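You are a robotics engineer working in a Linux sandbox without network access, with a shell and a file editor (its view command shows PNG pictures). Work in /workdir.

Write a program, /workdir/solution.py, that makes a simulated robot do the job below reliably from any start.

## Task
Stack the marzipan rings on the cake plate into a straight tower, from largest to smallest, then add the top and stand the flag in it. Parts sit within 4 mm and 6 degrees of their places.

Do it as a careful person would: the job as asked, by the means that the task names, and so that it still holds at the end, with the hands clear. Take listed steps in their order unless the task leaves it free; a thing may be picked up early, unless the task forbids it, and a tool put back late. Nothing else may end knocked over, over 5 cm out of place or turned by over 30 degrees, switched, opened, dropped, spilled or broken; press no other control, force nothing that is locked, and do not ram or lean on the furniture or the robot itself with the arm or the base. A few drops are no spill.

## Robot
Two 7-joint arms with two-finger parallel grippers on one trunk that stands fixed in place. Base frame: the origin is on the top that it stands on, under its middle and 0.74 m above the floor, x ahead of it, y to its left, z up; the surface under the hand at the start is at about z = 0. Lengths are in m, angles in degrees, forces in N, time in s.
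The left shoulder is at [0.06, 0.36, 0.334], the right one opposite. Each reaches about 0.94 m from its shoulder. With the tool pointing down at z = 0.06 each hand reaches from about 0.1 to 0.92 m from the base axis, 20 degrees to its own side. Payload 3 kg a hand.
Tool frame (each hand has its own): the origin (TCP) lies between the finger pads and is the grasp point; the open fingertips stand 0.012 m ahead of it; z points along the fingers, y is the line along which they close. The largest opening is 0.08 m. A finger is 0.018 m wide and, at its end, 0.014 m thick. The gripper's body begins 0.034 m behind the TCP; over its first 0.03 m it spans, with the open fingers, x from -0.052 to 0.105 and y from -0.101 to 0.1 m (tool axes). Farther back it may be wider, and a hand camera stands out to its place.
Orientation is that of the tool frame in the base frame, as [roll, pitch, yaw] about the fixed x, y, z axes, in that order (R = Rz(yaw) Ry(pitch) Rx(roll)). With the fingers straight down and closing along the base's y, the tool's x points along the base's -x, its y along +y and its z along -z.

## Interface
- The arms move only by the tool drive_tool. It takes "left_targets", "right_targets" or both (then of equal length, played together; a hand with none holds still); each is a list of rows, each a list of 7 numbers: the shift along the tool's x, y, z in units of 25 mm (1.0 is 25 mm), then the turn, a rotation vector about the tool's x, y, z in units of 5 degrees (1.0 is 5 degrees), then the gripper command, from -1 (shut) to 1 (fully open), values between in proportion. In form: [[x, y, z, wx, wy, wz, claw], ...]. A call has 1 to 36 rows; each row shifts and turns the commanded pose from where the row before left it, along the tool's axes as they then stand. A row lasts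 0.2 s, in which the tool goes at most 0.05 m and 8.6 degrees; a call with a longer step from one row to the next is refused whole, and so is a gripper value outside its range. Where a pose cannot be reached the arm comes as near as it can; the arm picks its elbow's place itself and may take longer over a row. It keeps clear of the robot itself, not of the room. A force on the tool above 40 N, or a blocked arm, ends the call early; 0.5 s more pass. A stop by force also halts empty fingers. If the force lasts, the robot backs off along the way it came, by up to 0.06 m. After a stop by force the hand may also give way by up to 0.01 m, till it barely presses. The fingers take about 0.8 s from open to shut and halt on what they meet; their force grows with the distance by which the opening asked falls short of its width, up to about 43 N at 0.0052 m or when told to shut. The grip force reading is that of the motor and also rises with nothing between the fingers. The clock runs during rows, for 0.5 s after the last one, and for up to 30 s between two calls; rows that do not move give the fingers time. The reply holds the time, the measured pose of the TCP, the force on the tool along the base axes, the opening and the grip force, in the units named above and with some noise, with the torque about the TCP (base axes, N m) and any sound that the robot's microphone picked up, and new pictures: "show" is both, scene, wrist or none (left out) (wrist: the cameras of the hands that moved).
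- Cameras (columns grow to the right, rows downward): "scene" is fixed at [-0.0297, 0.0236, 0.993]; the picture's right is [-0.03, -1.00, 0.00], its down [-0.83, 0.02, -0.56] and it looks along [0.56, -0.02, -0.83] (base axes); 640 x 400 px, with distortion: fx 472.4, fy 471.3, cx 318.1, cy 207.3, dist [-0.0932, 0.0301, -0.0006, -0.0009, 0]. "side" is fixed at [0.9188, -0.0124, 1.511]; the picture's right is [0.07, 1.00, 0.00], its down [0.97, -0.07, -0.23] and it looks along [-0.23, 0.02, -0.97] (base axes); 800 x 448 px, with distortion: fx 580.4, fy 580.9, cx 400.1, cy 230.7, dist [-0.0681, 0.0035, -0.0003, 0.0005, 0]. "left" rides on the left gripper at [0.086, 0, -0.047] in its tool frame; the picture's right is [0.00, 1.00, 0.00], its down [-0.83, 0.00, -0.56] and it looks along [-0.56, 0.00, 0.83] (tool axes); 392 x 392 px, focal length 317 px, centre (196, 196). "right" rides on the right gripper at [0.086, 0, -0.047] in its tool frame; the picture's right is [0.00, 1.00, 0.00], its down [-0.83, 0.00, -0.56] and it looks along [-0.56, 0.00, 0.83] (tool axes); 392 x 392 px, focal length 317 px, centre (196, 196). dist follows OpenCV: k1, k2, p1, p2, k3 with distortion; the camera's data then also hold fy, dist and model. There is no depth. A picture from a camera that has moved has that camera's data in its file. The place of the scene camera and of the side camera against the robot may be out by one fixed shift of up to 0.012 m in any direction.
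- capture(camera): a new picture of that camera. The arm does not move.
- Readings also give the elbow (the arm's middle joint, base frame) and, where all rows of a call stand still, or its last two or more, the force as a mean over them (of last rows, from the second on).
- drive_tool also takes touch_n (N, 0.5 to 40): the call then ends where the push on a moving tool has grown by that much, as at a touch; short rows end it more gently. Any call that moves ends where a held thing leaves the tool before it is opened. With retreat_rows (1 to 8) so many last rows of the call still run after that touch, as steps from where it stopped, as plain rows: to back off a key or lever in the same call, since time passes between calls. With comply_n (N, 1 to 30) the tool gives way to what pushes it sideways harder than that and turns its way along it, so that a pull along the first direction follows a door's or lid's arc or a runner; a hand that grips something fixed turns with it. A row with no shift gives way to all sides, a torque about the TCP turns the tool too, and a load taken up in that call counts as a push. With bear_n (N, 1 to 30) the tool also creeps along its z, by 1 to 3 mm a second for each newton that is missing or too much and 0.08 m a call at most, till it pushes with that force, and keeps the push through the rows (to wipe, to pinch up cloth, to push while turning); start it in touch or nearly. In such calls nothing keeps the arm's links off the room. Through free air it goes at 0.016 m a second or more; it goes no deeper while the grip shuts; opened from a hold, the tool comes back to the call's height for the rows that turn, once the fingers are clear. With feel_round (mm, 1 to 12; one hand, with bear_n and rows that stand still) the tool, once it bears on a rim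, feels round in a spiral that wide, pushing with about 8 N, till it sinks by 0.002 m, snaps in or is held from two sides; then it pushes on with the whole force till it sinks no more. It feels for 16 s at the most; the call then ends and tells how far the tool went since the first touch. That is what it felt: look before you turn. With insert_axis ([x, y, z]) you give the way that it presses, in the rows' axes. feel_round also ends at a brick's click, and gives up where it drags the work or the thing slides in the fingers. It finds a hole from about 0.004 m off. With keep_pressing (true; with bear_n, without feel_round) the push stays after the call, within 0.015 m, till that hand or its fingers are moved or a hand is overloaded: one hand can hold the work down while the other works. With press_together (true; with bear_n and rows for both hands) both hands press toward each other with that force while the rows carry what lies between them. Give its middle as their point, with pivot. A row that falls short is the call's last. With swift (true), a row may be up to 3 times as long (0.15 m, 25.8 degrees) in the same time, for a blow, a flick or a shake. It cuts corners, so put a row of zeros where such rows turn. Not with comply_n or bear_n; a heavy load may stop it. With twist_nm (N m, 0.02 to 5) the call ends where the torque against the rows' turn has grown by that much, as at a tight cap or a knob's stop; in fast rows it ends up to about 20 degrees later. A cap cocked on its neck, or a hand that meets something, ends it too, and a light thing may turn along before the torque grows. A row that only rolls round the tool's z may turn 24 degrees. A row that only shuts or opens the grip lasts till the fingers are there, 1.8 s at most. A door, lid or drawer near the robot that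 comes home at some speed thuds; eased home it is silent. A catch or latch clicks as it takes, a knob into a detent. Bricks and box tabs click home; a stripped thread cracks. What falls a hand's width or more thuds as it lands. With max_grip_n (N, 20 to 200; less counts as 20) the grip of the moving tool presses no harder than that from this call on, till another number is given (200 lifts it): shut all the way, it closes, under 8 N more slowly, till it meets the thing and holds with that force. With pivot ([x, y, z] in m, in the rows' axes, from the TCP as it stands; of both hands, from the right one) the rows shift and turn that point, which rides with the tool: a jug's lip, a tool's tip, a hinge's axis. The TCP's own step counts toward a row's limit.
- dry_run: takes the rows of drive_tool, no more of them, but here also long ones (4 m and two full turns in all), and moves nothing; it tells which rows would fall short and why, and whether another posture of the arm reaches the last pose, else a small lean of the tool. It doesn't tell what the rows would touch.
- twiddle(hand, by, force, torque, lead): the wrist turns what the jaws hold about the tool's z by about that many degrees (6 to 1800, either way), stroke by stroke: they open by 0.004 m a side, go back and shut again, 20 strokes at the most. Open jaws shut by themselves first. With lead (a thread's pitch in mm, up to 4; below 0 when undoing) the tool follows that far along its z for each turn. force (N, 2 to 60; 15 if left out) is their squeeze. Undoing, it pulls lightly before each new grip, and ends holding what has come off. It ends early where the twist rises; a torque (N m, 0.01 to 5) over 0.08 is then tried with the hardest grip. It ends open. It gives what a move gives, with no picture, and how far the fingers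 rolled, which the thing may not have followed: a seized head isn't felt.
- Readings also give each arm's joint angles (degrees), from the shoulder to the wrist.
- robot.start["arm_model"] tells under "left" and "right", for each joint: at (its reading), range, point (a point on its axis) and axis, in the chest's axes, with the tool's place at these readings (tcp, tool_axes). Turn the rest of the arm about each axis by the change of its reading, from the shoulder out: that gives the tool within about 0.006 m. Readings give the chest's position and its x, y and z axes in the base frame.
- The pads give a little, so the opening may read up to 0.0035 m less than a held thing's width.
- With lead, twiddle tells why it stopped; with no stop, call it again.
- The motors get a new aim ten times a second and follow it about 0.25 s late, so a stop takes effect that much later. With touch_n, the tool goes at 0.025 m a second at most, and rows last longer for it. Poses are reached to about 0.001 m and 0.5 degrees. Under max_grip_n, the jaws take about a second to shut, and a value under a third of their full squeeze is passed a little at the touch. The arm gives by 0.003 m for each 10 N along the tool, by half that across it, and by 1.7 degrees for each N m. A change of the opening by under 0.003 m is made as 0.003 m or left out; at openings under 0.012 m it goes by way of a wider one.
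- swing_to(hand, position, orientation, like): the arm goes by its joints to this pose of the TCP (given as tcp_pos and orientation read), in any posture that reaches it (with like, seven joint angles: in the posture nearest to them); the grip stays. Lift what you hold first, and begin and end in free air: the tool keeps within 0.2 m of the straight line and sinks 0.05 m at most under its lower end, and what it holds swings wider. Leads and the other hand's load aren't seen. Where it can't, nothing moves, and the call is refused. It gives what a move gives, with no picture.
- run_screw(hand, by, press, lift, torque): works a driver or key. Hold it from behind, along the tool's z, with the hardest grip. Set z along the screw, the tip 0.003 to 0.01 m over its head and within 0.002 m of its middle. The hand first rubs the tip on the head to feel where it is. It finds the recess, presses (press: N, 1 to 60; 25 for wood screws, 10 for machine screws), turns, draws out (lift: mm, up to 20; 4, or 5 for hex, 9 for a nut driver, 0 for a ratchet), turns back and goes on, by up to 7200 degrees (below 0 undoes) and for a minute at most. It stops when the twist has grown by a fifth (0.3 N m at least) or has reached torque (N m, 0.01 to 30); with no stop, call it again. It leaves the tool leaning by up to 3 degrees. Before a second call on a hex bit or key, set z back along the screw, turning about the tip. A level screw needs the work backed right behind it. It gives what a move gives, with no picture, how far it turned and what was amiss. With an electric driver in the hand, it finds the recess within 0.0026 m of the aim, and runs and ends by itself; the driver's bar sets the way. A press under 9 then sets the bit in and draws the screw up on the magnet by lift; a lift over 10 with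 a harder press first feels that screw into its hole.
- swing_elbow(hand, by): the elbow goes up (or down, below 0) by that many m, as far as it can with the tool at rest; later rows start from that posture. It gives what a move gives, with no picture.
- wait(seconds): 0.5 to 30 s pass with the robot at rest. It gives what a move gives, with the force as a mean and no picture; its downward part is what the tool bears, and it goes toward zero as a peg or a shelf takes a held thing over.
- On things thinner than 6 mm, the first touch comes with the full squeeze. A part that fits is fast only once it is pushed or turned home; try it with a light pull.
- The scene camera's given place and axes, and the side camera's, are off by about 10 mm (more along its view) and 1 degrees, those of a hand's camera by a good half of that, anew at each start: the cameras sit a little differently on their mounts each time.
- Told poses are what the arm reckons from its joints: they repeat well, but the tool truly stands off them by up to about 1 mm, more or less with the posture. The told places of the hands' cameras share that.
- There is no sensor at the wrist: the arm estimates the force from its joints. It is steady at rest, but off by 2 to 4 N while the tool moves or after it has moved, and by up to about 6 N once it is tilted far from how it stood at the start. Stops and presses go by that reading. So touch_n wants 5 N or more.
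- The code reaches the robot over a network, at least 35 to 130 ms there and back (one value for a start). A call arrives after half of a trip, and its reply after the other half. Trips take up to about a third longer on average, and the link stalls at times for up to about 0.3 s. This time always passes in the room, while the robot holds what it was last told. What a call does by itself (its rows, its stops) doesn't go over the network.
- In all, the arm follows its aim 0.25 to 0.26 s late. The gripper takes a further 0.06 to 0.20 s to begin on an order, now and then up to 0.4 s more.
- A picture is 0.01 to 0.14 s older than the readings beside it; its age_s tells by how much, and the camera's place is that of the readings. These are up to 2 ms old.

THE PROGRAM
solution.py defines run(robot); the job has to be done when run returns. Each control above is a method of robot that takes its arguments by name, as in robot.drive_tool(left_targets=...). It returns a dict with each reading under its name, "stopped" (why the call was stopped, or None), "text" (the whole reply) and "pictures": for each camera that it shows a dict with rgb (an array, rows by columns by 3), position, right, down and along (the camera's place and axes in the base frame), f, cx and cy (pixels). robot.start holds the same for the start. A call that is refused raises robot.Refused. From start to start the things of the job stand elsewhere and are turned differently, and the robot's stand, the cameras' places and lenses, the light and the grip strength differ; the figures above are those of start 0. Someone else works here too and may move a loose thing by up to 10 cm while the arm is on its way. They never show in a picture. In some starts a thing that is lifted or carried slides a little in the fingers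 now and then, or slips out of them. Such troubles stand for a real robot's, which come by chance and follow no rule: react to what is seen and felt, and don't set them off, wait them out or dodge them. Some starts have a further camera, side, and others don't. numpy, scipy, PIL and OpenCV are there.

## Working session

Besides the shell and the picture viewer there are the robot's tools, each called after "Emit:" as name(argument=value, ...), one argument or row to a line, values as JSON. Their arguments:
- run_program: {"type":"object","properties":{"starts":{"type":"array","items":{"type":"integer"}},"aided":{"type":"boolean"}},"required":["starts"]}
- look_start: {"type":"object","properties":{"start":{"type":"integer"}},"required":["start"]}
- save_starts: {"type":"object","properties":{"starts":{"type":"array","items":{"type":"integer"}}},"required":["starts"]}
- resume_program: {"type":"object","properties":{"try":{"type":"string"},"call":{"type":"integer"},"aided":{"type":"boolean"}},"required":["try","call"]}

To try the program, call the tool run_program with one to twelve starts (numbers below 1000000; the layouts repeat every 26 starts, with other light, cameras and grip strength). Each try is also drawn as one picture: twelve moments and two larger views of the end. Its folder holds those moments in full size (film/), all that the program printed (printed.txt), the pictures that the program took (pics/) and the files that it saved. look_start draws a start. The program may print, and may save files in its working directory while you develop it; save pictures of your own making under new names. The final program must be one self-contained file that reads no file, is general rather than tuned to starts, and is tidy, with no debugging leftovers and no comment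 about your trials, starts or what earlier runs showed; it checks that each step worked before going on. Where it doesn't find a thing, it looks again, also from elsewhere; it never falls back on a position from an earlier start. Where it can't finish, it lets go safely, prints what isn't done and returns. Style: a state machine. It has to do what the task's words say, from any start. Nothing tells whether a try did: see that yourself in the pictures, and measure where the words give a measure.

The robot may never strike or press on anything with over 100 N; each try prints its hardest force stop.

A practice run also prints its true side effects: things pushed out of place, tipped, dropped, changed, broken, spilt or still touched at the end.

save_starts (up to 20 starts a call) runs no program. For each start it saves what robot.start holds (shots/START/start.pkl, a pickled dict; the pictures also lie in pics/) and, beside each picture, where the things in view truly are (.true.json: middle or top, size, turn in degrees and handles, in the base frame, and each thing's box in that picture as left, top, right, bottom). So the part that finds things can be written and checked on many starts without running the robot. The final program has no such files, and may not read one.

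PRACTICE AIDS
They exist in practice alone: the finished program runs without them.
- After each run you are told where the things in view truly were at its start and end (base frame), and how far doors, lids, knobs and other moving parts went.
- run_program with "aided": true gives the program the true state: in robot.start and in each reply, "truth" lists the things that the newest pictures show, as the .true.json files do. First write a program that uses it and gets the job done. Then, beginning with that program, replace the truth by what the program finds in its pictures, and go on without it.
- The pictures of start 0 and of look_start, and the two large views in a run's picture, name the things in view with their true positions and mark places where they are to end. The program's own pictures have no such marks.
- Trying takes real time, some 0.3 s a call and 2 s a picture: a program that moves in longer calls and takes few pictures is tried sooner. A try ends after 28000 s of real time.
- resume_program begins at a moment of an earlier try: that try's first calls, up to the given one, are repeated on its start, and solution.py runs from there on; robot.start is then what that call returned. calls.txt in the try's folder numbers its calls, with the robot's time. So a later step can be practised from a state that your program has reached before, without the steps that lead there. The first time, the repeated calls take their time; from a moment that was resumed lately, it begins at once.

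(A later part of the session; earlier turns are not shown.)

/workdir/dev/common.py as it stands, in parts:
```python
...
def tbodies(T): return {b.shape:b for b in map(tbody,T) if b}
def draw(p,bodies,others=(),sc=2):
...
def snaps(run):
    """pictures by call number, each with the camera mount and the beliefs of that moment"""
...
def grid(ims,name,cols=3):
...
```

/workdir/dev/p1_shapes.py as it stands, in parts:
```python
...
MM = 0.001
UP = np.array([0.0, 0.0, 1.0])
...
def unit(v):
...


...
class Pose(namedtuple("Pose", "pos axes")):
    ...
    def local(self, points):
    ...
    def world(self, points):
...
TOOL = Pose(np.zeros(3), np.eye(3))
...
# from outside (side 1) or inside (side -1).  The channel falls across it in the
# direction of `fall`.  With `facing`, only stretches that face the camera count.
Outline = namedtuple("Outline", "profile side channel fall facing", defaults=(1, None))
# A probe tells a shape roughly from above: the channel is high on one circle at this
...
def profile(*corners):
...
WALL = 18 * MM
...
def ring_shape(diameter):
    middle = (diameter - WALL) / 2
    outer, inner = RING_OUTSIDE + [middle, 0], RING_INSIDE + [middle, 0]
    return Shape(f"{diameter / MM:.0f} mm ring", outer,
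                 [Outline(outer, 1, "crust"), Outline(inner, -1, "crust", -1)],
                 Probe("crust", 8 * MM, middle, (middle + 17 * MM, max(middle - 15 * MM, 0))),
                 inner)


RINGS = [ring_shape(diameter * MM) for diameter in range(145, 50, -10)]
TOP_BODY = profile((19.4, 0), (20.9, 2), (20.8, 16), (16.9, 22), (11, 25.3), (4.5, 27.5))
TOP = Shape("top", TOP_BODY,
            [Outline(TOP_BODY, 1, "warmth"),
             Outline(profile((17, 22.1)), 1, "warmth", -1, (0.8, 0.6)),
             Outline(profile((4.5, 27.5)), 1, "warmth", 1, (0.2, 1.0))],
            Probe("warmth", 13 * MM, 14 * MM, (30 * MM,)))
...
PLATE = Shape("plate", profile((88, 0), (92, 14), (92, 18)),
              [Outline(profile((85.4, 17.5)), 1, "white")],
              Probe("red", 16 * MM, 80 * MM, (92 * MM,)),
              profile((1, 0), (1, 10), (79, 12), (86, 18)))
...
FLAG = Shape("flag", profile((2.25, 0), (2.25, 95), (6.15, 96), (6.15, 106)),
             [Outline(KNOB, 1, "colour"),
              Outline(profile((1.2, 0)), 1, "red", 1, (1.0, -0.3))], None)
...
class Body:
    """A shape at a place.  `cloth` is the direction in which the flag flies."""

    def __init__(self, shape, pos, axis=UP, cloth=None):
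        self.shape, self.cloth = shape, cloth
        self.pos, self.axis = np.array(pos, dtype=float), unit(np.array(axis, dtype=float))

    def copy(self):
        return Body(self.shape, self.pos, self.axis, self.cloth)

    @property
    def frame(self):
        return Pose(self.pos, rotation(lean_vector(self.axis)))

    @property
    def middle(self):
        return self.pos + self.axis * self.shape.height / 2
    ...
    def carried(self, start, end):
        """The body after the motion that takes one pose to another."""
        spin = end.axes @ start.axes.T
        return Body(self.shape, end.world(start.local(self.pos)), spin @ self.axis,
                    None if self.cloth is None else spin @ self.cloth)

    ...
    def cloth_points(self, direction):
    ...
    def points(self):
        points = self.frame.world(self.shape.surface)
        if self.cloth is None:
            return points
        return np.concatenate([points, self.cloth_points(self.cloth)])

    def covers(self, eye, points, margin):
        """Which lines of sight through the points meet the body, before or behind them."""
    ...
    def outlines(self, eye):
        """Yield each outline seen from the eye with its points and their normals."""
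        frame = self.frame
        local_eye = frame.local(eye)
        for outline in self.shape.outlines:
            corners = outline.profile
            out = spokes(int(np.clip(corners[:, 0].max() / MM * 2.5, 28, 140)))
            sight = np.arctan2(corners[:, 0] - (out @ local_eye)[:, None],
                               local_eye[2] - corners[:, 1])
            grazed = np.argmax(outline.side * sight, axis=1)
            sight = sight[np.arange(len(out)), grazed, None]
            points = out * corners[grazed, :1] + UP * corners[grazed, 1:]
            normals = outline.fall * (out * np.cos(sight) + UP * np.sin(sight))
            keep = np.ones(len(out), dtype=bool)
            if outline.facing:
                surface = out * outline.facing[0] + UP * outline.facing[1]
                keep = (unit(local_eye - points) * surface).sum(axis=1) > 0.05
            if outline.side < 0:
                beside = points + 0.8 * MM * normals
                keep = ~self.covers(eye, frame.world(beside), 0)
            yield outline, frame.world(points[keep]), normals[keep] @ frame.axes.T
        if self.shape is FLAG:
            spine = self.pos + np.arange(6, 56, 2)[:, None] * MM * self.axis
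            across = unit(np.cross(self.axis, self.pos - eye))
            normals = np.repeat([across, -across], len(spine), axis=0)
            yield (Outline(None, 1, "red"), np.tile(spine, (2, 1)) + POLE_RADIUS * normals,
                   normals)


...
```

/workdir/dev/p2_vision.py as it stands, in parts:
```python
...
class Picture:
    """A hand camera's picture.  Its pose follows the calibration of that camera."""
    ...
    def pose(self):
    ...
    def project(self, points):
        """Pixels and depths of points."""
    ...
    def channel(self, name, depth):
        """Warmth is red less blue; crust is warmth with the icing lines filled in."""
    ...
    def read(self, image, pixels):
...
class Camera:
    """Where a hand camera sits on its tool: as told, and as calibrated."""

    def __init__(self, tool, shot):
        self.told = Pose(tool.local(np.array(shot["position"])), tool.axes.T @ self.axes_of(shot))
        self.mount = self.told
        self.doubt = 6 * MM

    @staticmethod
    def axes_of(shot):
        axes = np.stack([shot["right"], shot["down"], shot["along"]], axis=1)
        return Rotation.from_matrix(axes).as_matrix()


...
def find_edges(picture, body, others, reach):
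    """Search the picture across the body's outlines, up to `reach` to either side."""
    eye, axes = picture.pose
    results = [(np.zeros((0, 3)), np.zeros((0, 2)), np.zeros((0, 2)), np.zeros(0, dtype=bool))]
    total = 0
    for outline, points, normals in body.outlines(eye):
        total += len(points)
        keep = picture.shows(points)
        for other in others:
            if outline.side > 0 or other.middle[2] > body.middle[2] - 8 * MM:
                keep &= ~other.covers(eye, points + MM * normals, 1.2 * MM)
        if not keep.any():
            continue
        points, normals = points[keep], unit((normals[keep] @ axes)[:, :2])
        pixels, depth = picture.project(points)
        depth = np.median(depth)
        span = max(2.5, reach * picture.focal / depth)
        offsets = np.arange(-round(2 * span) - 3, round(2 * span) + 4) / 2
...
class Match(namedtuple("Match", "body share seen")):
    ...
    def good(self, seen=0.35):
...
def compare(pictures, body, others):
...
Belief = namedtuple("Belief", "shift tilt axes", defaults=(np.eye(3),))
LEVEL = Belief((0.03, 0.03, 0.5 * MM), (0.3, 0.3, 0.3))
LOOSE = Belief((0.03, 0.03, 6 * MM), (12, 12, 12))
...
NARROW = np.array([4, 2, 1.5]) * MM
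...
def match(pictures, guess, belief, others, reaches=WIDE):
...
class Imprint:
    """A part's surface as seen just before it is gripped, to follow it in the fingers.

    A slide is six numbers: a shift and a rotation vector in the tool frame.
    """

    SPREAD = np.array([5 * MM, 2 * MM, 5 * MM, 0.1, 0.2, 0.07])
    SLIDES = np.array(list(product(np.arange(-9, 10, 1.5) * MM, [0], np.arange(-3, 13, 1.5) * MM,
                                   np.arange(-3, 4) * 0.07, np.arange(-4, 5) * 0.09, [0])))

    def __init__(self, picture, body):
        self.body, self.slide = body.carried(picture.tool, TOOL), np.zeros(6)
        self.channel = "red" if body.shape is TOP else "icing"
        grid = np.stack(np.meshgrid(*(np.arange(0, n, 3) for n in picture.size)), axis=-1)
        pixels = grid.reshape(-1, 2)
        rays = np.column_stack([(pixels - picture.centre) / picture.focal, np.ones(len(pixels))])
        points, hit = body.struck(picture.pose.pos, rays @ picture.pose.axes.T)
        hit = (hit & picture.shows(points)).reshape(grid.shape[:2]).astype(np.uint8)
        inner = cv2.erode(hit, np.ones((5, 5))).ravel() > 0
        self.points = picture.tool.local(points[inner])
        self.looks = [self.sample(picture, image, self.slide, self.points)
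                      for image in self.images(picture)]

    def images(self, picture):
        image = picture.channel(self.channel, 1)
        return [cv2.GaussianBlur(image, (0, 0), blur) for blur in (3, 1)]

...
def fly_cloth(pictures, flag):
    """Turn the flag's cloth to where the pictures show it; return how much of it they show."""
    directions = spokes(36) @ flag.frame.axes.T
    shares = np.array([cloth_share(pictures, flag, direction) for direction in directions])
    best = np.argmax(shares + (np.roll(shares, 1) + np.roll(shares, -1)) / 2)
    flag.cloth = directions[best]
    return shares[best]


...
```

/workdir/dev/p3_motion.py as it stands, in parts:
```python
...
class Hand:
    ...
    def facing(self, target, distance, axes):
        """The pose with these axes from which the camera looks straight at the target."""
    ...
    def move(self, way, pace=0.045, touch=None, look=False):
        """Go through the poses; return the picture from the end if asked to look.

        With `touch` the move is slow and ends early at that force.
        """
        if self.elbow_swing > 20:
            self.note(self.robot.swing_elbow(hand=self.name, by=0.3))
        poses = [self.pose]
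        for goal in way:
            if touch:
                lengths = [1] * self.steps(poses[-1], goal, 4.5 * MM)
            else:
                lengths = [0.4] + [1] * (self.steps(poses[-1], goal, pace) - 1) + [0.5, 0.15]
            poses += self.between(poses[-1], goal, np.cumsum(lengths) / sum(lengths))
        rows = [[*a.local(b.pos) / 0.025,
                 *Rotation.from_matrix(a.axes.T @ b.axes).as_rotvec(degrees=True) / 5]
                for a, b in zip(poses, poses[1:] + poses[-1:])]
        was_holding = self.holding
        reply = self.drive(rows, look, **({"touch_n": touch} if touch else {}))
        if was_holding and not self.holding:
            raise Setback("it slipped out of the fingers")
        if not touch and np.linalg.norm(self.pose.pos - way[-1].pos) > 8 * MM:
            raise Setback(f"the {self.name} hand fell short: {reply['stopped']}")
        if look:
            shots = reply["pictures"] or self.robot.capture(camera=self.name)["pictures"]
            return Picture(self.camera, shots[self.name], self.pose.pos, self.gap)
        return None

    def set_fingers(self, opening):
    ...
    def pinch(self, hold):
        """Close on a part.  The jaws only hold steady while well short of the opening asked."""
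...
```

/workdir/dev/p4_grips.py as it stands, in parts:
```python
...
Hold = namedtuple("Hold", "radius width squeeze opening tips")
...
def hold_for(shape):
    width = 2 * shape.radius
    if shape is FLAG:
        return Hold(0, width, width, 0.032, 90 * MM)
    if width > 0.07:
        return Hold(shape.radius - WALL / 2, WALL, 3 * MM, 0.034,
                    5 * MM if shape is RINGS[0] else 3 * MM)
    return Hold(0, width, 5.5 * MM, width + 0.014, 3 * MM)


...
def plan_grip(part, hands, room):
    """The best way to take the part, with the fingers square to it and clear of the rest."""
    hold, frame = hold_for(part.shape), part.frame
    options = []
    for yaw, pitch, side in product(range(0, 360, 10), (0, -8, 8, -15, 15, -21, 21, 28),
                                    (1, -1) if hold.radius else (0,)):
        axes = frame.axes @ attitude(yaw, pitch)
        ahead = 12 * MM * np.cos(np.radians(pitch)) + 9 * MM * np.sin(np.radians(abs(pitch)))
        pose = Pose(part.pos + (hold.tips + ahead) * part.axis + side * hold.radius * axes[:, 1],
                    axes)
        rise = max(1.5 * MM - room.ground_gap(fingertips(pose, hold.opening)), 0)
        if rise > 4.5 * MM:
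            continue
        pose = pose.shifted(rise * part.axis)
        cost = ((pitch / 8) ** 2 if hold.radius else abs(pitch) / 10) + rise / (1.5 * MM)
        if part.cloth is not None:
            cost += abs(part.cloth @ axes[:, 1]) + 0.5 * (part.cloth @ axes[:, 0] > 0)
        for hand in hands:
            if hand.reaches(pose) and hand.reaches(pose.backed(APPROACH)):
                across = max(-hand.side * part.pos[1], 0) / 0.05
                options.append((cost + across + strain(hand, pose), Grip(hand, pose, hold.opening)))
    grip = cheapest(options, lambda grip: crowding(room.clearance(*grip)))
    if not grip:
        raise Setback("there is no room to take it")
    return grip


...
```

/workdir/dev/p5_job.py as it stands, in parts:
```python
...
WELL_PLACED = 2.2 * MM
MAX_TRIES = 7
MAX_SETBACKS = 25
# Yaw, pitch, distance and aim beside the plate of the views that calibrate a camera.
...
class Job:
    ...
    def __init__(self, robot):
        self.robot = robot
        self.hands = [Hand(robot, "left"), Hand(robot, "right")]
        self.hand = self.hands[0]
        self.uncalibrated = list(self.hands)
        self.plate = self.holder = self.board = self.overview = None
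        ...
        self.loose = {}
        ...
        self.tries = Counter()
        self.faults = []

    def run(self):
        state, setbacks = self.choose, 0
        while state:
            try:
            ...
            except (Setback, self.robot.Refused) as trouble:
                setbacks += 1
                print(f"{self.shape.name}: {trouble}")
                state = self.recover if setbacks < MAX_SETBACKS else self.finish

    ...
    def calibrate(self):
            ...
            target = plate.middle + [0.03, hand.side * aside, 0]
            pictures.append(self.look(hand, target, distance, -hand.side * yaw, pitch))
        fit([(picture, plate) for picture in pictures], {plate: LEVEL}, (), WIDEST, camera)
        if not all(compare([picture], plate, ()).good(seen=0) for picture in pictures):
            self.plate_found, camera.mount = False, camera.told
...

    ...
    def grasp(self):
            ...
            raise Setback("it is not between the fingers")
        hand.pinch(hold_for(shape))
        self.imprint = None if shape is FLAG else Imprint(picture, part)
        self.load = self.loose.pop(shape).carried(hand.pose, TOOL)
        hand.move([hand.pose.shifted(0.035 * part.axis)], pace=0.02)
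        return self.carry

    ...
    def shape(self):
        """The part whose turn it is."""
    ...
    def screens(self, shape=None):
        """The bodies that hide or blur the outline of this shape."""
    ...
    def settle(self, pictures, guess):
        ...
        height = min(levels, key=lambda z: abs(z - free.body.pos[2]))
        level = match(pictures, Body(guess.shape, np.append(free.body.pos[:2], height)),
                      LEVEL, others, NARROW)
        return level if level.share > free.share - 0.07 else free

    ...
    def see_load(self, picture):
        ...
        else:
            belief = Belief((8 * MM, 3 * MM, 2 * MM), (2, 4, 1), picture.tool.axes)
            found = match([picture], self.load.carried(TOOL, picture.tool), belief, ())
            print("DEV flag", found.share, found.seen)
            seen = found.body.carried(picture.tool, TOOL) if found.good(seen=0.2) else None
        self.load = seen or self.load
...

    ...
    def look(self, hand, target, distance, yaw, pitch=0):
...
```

View /workdir/v/a.png

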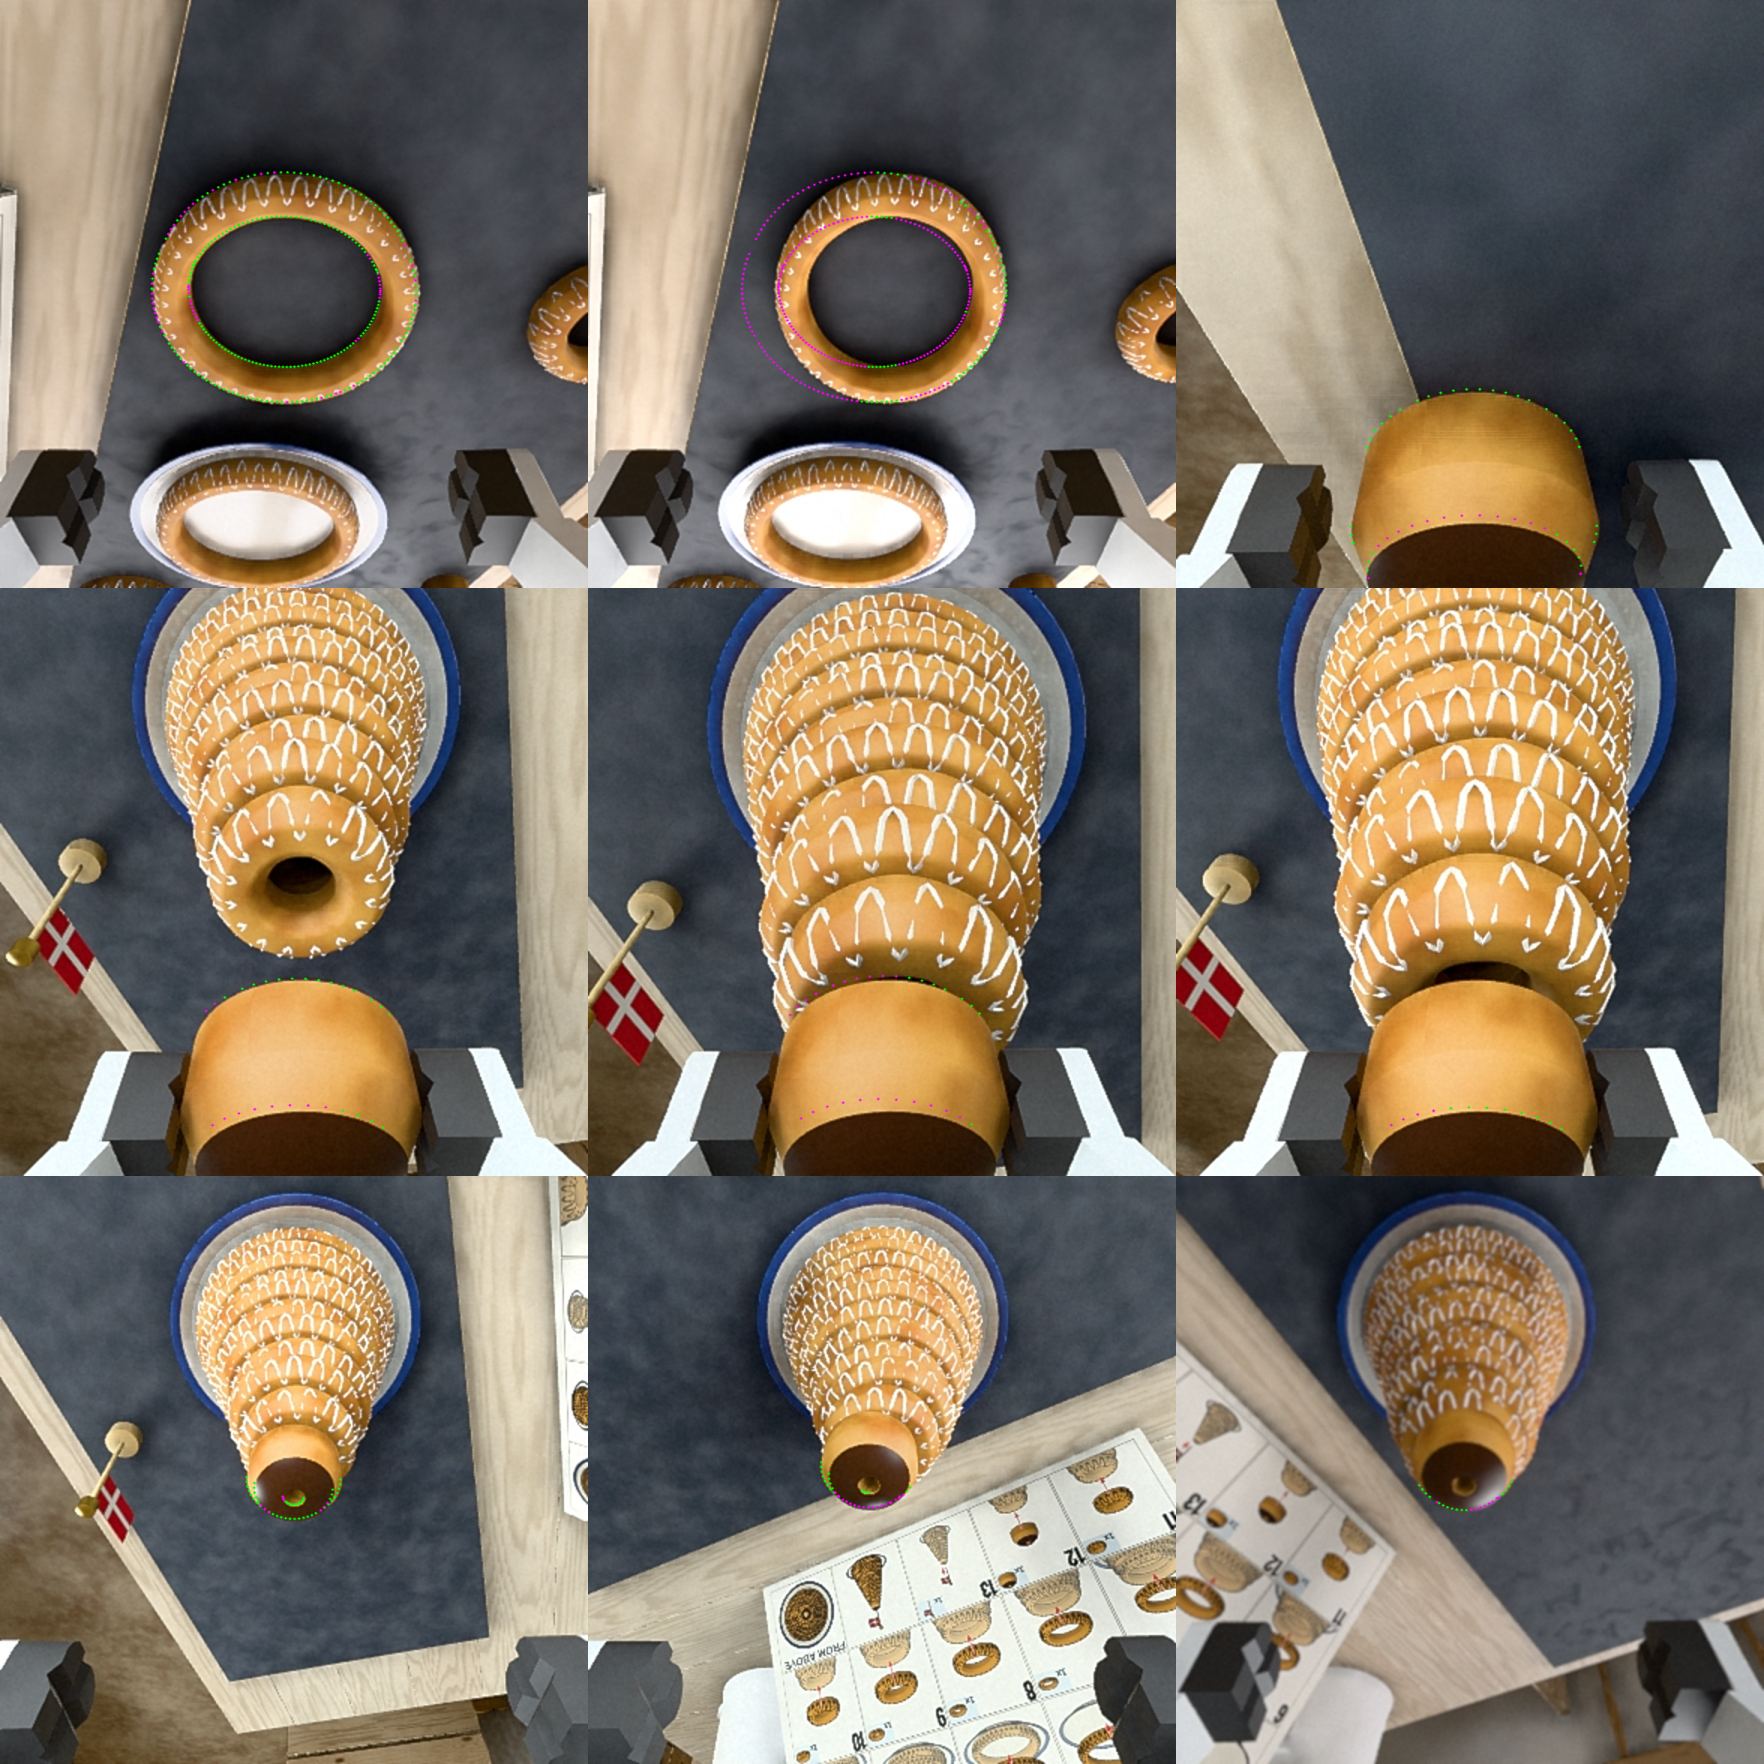

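```bash
cd /workdir; for r in 007_start0 009_start0 009_start1 009_start9; do echo $r; grep "held true" runs/$r/printed.txt | grep " grasp " | sed -E 's/.* grasp (.*) [lr] [0-9]+ p=.*gap=([0-9.]+ [0-9.]+).*held true/\1 \2/' | cut -c1-120; done
```

```text
007_start0
145 mm ring 0.0165 12.8 [-0.  62.9  7.4] tilt 8 est [-0.8 62.9  8.7]
135 mm ring 0.0169 14.5 [ -0.4 -59.3   7.3] tilt 0 est [  0.1 -58.8   6.9]
125 mm ring 0.0165 12.0 [  0.3 -53.2   6.1] tilt 9 est [  0.4 -53.4   6.2]
115 mm ring 0.0167 13.4 [ -0.7 -48.6   9.9] tilt 9 est [ -4.7 -48.    8.6]
115 mm ring 0.0169 14.4 [  0.2 -48.9   6.7] tilt 7 est [  0.5 -48.8   6.8]
105 mm ring 0.0167 13.0 [ 0.  43.5  6.8] tilt 0 est [-0.3 43.2  6.4]
95 mm ring 0.0169 13.8 [-0.6 37.3  6.6] tilt 11 est [-0.3 38.5  7.3]
95 mm ring 0.0169 16.8 [ -0.  -37.9   7.4] tilt 0 est [  0.4 -38.5   7.2]
95 mm ring 0.0173 14.3 [ -0.1 -37.9   6.5] tilt 0 est [ -0.2 -38.6   6.3]
95 mm ring 0.0171 13.2 [-0.2 38.3  7.4] tilt 0 est [-0.7 38.3  6.8]
85 mm ring 0.0171 18.0 [  0.3 -32.8   7.4] tilt 0 est [  0.7 -33.4   7.1]
85 mm ring 0.0171 18.8 [ -0.3 -33.2   7.8] tilt 0 est [ -0.2 -33.2   7.2]
85 mm ring 0.0169 16.3 [ 0.5 32.7  6.6] tilt 0 est [-0.6 33.3  6.9]
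75 mm ring 0.0173 17.8 [-0.5 27.4  6.7] tilt 0 est [-0.9 28.7  7.4]
75 mm ring 0.0171 18.5 [  0.  -27.9   6.6] tilt 0 est [ -0.  -27.8   6.7]
75 mm ring 0.0175 19.3 [  0.1 -28.1   6.1] tilt 0 est [  0.1 -27.9   6.4]
75 mm ring 0.0175 17.1 [ 0.4 27.5  6.9] tilt 0 est [ 0.9 28.2  6.1]
75 mm ring 0.0173 19.4 [ -0.5 -27.6   6.9] tilt 0 est [ -0.1 -28.9   6.8]
75 mm ring 0.0171 14.5 [ 1.5 25.5  5.4] tilt 0 est [-0.  28.3  5.5]
75 mm ring 0.0171 17.0 [-0.2 24.8  5.8] tilt 0 est [ 0.7 28.5  6.3]
009_start0
145 mm ring 0.0169 5.3 [ 0.4 63.   8.8] tilt 8 est [-0.1 63.9  9.2]
009_start1
145 mm ring 0.0164 5.0 [-0.4 62.8  8.8] tilt 8 est [-0.3 62.6  8.7]
135 mm ring 0.017 5.2 [ -0.2 -58.8   6.8] tilt 1 est [  0.6 -58.1   5.9]
125 mm ring 0.017 4.8 [  0.1 -53.    7.2] tilt 1 est [ -1.  -52.5   7.2]
009_start9
145 mm ring 0.0172 5.2 [-0.4 63.3  9.1] tilt 1 est [-0.1 63.8  7.9]
135 mm ring 0.0176 4.5 [ -0.6 -58.2   6.7] tilt 0 est [ -0.8 -58.5   5.8]
125 mm ring 0.0176 5.4 [ 0.1 53.2  5.1] tilt 0 est [-1.  53.3  5.5]
115 mm ring 0.0176 5.0 [ -1.2 -48.3   7.3] tilt 2 est [  0.3 -48.    7. ] MOVED side [ 0.5    0.323 -0.357]->[ 0.425  0.
105 mm ring 0.0176 3.6 [-0.2 43.2  7.6] tilt 2 est [-0.4 43.2  6.1]
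95 mm ring 0.0174 5.7 [ -0.6 -37.9   6.3] tilt 0 est [ -0.1 -38.1   6.5]
85 mm ring 0.018 4.7 [ 0.5 32.5  6.3] tilt 0 est [ 0.7 33.6  6.7]
75 mm ring 0.0184 5.3 [-1.4 27.6  6.7] tilt 0 est [-0.4 28.2  6.8] MOVED side [ 0.425  0.323 -0.357]->[ 0.5    0.323 -0.
65 mm ring 0.0632 3.7 [ 1.2 -0.2  6. ] tilt 0 est [0.4 0.7 5.8]
55 mm ring 0.0528 3.3 [-0.4 -0.7  7.5] tilt 0 est [ 0.  -0.5  7.3]
top 0.0404 3.3 [-0.7 -0.5  2.2] tilt 0 est [-0.7  0.2  1.1]
```

```bash
cd /workdir/dev; python3 - <<'E'
def sub(f,pairs):
    s=open(f).read()
    for a,b in pairs:
        assert s.count(a)==1,(f,a,s.count(a))
        s=s.replace(a,b)
    open(f,'w').write(s)
sub('p1_shapes.py',[
('''direction of `fall`.  With `facing`, only stretches that face the camera count.
Outline = namedtuple("Outline", "profile side channel fall facing", defaults=(1, None))''',
'''direction of `fall`.  With `facing`, it only counts where a surface with that normal
# faces the camera.  A `stark` one also shows against marzipan behind it.
Outline = namedtuple("Outline", "profile side channel fall facing stark",
                     defaults=(1, None, False))'''),
('''                 [Outline(outer, 1, "crust"), Outline(inner, -1, "crust", -1)],''',
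'''                 [Outline(outer, 1, "crust"), Outline(inner, -1, "crust", -1, (-1, 0)),
                  Outline(inner, -1, "crust", -1, (1, 0), True)],'''),
('''            [Outline(TOP_BODY, 1, "warmth"),
             Outline(profile((17, 22.1)), 1, "warmth", -1, (0.8, 0.6)),
             Outline(profile((4.5, 27.5)), 1, "warmth", 1, (0.2, 1.0))],''',
'''            [Outline(TOP_BODY[:3], 1, "warmth", 1, (0.8, 0.6)),
             Outline(TOP_BODY[3:4], 1, "warmth", -1, (0.8, 0.6), True),
             Outline(TOP_BODY[3:5], 1, "colour", 1, (-0.8, -0.6), True),
             Outline(TOP_BODY[5:], 1, "warmth", 1, (0.2, 1.0), True)],'''),
('''    """A shape at a place.  `cloth` is the direction in which the flag flies."""

    def __init__(self, shape, pos, axis=UP, cloth=None):
        self.shape, self.cloth = shape, cloth
''','''    """A shape at a place.

    `side` points to the flag's cloth, or to where a ring is flattened from a grip.
    """

    def __init__(self, shape, pos, axis=UP, side=(0, 0, 0)):
        self.shape, self.side = shape, np.array(side, dtype=float)
'''),
('''        return Body(self.shape, self.pos, self.axis, self.cloth)
''','''        return Body(self.shape, self.pos, self.axis, self.side)

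    def upright(self, pos):
        return Body(self.shape, pos, UP, self.side)
'''),
('''        return Body(self.shape, end.world(start.local(self.pos)), spin @ self.axis,
                    None if self.cloth is None else spin @ self.cloth)''',
'''        return Body(self.shape, end.world(start.local(self.pos)), spin @ self.axis,
                    spin @ self.side)'''),
('''        if self.cloth is None:
            return points
        return np.concatenate([points, self.cloth_points(self.cloth)])''',
'''        if self.shape is FLAG:
            return np.concatenate([points, self.cloth_points(self.side)])
        return points'''),
('''            keep = np.ones(len(out), dtype=bool)
            if outline.facing:
                surface = out * outline.facing[0] + UP * outline.facing[1]
                keep = (unit(local_eye - points) * surface).sum(axis=1) > 0.05
            if outline.side < 0:
                beside = points + 0.8 * MM * normals
                keep = ~self.covers(eye, frame.world(beside), 0)''',
'''            keep = (out @ (self.side @ frame.axes) < 0.4) | (self.shape is FLAG)
            if outline.facing:
                surface = out * outline.facing[0] + UP * outline.facing[1]
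                keep &= (unit(local_eye - points) * surface).sum(axis=1) > 0
            if outline.side < 0:
                keep &= ~self.covers(eye, frame.world(points + 0.8 * MM * normals), 0)'''),
])
sub('p2_vision.py',[
('if outline.side > 0 or other.middle[2] > body.middle[2] - 8 * MM:','if not outline.stark or other.middle[2] > body.middle[2] - 8 * MM:'),
('    flag.cloth = directions[best]','    flag.side = directions[best]'),
('''        self.channel = "red" if body.shape is TOP else "icing"
''',''),
('''        image = picture.channel(self.channel, 1)
''','''        image = picture.channel("icing", 1)
'''),
('''    def images(self, picture):''','''    @staticmethod
    def images(picture):'''),
('''    """A part's surface as seen just before it is gripped, to follow it in the fingers.''','''    """A ring's icing as seen when it is gripped, to follow it in the fingers.'''),
])
sub('p4_grips.py',[
('''        if part.cloth is not None:
            cost += abs(part.cloth @ axes[:, 1]) + 0.5 * (part.cloth @ axes[:, 0] > 0)''',
'''        if part.shape is FLAG:
            cost += abs(part.side @ axes[:, 1]) + 0.5 * (part.side @ axes[:, 0] > 0)'''),
('return Hold(shape.radius - WALL / 2, WALL,','return Hold(shape.radius - WALL / 2 - 0.4 * MM, WALL,'),
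])
sub('p3_motion.py',[
('''        if look:
            shots = reply["pictures"] or self.robot.capture(camera=self.name)["pictures"]
            return Picture(self.camera, shots[self.name], self.pose.pos, self.gap)
        return None
''','''        return self.picture(reply["pictures"]) if look else None

    def picture(self, shots=None):
        shots = shots or self.robot.capture(camera=self.name)["pictures"]
        return Picture(self.camera, shots[self.name], self.pose.pos, self.gap)
'''),
])
sub('p5_job.py',[
('''        hand.pinch(hold_for(shape))
        self.imprint = None if shape is FLAG else Imprint(picture, part)
        self.load = self.loose.pop(shape).carried(hand.pose, TOOL)
''','''        hold = hold_for(shape)
        hand.pinch(hold)
        self.load = self.loose.pop(shape).carried(self.grip, TOOL)
        if hold.radius:
            self.load.side = -unit(self.load.pos * [0, 1, 0])
        self.imprint = Imprint(hand.picture(), self.load) if shape in RINGS else None
'''),
('''        level = match(pictures, Body(guess.shape, np.append(free.body.pos[:2], height)),
                      LEVEL, others, NARROW)
        return level if level.share > free.share - 0.07 else free''',
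'''        level = match(pictures, guess.upright(np.append(free.body.pos[:2], height)),
                      LEVEL, others, NARROW)
        return level if level.share > min(free.share - 0.07, 0.85) else free'''),
('''        if not all(compare([picture], plate, ()).good(seen=0) for picture in pictures):''',
'''        if not (compare(pictures, plate, ()).good()
                and all(compare([picture], plate, ()).share > 0.4 for picture in pictures)):'''),
('''            pictures.append(self.look(hand, target, distance, -hand.side * yaw, pitch))''',
'''            yaw -= 15 * (self.setbacks % 4)
            pictures.append(self.look(hand, target, distance, -hand.side * yaw, pitch))'''),
('''        state, setbacks = self.choose, 0
''','''        state = self.choose
'''),
('''                setbacks += 1
''','''                self.setbacks += 1
'''),
('if setbacks < MAX_SETBACKS','if self.setbacks < MAX_SETBACKS'),
('''        self.faults = []
''','''        self.setbacks = 0
        self.faults = []
'''),
('''            belief = Belief((8 * MM, 3 * MM, 2 * MM), (2, 4, 1), picture.tool.axes)
            found = match([picture], self.load.carried(TOOL, picture.tool), belief, ())
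            print("DEV flag", found.share, found.seen)
''','''            belief = IN_FINGERS[self.load.shape]._replace(axes=picture.tool.axes)
            found = match([picture], self.load.carried(TOOL, picture.tool), belief, self.screens())
            print("DEV held", round(found.share, 2), round(found.seen, 2), np.round(picture.tool.local(found.body.middle) / MM, 1), np.round(found.body.axis @ picture.tool.axes, 3))
'''),
('''MAX_TRIES = 7
''','''IN_FINGERS = {TOP: Belief((MM, 0.5 * MM, 3 * MM), (0.5, 2, 1)),
              FLAG: Belief((8 * MM, 3 * MM, 2 * MM), (2, 4, 1))}
MAX_TRIES = 7
'''),
])
sub('p2_vision.py',[('''    def __init__(self, picture, body):
        self.body, self.slide = body.carried(picture.tool, TOOL), np.zeros(6)
''','''    def __init__(self, picture, load):
        self.body, self.slide = load, np.zeros(6)
        body = load.carried(TOOL, picture.tool)
''')])
E
sed -i 's/b.cloth/b.side/g' plantest.py; grep -n cloth plantest.py p*.py | grep -v "cloth_\|fly_cloth"
cat > /tmp/a.py <<'E'
exec(open('/workdir/dev/common.py').read())
P=snaps('009_start9'); ims=[]
for n in (152,153,154,159,160,161,165,166,168):
    p=P[n]; T=tbodies(p.truth); t=T[TOP]
    others=[x for s,x in p.after.items() if s not in(PLATE,TOP)]
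    if n in(159,160,161):
        load=Body(TOP,[-.0007,0,.0011+.01375],[0,0,-1])
        m=match([p],load.carried(TOOL,p.tool),IN_FINGERS[TOP]._replace(axes=p.tool.axes),others)
        print(n,'held',p.tool.local(m.body.middle)*1000,m.body.axis@p.tool.axes,'true',p.tool.local(t.pos+UP*.01375)*1000,round(m.share,2),round(m.seen,2))
    else:
        m=match([p],t,LEVEL,others); f=match([p],t,LOOSE,others)
        print(n,t.pos*1000,m.body.pos*1000,round(m.share,2),round(m.seen,2),'free',f.body.pos*1000,f.body.tilt,f.share)
    im=draw(p,[m.body],others,sc=3); c=(p.project(m.body.middle)[0]*3).astype(int); c=np.clip(c,300,1176-300); ims.append(im[c[1]-300:c[1]+300,c[0]-300:c[0]+300])
grid(ims,'a',3)
P=snaps('009_start1')
for n in (67,68,69,70,72,73):
    p=P[n]; T=tbodies(p.truth); sh=RINGS[2]
    others=[x for s,x in p.after.items() if s not in(PLATE,sh)]
    b=Body(sh,[.515,-.005,.056],side=P[67].tool.axes[:,1])
    m=match([p],b,LEVEL,others,NARROW); f=match([p],b,LOOSE,others)
    print(n,p.hand,'true',T[sh].pos*1000,'level',m.body.pos*1000,round(m.share,2),round(m.seen,2),'free',f.body.pos*1000,f.body.tilt,f.share)
E
python3 /tmp/a.py
```

```text
plantest.py:14:    J.plate=T.pop(PLATE); J.plate.pos[2]=BOARD_HEIGHT; T[FLAG].pos[2]=BOARD_HEIGHT; J.holder=Body(HOLDER,T[FLAG].pos); J.board=Pose(J.holder.pos,turn('z',bo['yaw']-90)); T[FLAG].cloth=J.board.axes[:,1]
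p1_shapes.py:162:    `side` points to the flag's cloth, or to where a ring is flattened from a grip.
p2_vision.py:35:        if name == "cloth":
p2_vision.py:321:    """Share of a cloth flying in this direction that shows red in the pictures."""
p2_vision.py:326:        values = picture.read(picture.channel("cloth", 1), pixels)[0]
p2_vision.py:332:    """Turn the flag's cloth to where the pictures show it; return how much of it they show."""
p5_job.py:255:        """Find the flag holder: a round thing under the cloth, about which the board's edges fit."""
plantest.py:14:    J.plate=T.pop(PLATE); J.plate.pos[2]=BOARD_HEIGHT; T[FLAG].pos[2]=BOARD_HEIGHT; J.holder=Body(HOLDER,T[FLAG].pos); J.board=Pose(J.holder.pos,turn('z',bo['yaw']-90)); T[FLAG].cloth=J.board.axes[:,1]
152 [675.   -31.    10.25] [674.85 -30.83  10.37] 0.78 1.0 free [674.75 -31.2   11.26] 0.5273577380176555 0.7692307692307693
153 [675.   -31.    10.25] [674.66 -30.47  10.66] 0.88 1.0 free [674.53 -31.11  11.64] 0.1932345508286411 0.8679245283018868
154 [675.   -31.    10.25] [674.81 -30.42  10.57] 0.96 0.51 free [674.68 -31.13  10.53] 1.9006774782759384 0.96
159 held [-0.58  0.18  1.07] [-0.01  0.   -1.  ] true [-0.87 -0.48  1.9 ] 1.0 0.3
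160 held [-0.73  0.11  0.94] [ 0.  0. -1.] true [-0.45 -0.26  1.99] 1.0 0.13
161 held [-0.73  0.11  0.94] [ 0.  0. -1.] true [-0.67 -0.08  2.33] 1.0 0.13
165 [470.     3.   191.25] [469.8    3.88 191.31] 0.8 0.8 free [469.51   2.45 192.81] 0.8748328727428151 0.8
166 [470.     3.   191.25] [469.13   3.18 191.3 ] 0.7 0.77 free [469.91   2.7  192.44] 0.34518517919681485 0.7159090909090909
168 [470.     3.   191.25] [469.82   2.86 191.31] 0.74 0.75 free [471.05   4.5  193.31] 1.6879107481009723 0.7674418604651163
67 right true [514.   -5.   56.5] level [511.4   -4.04  56.15] 1.0 0.48 free [512.29  -3.12  54.48] 1.6780679568862913 1.0
68 right true [514.   -5.   56.5] level [511.82  -4.09  55.98] 0.95 0.49 free [512.1   -4.28  56.1 ] 0.7186848010050069 0.9506172839506173
69 right true [514.   -5.   56.5] level [511.34  -4.34  56.15] 0.99 0.47 free [511.8   -3.23  54.53] 1.4529471372343845 0.9873417721518988
70 right true [514.   -5.   56.5] level [511.98  -4.53  56.03] 0.9 0.06 free [513.46  -5.65  55.73] 1.6538881104583063 1.0
72 right true [514.   -5.   56.5] level [511.09  -3.9   56.1 ] 0.99 0.48 free [512.27  -3.41  54.62] 1.3148521638134751 0.9875
73 right true [514.   -5.   56.5] level [511.56  -3.83  55.89] 0.96 0.28 free [511.62  -3.86  55.56] 0.6304978628491842 0.9574468085106383
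```

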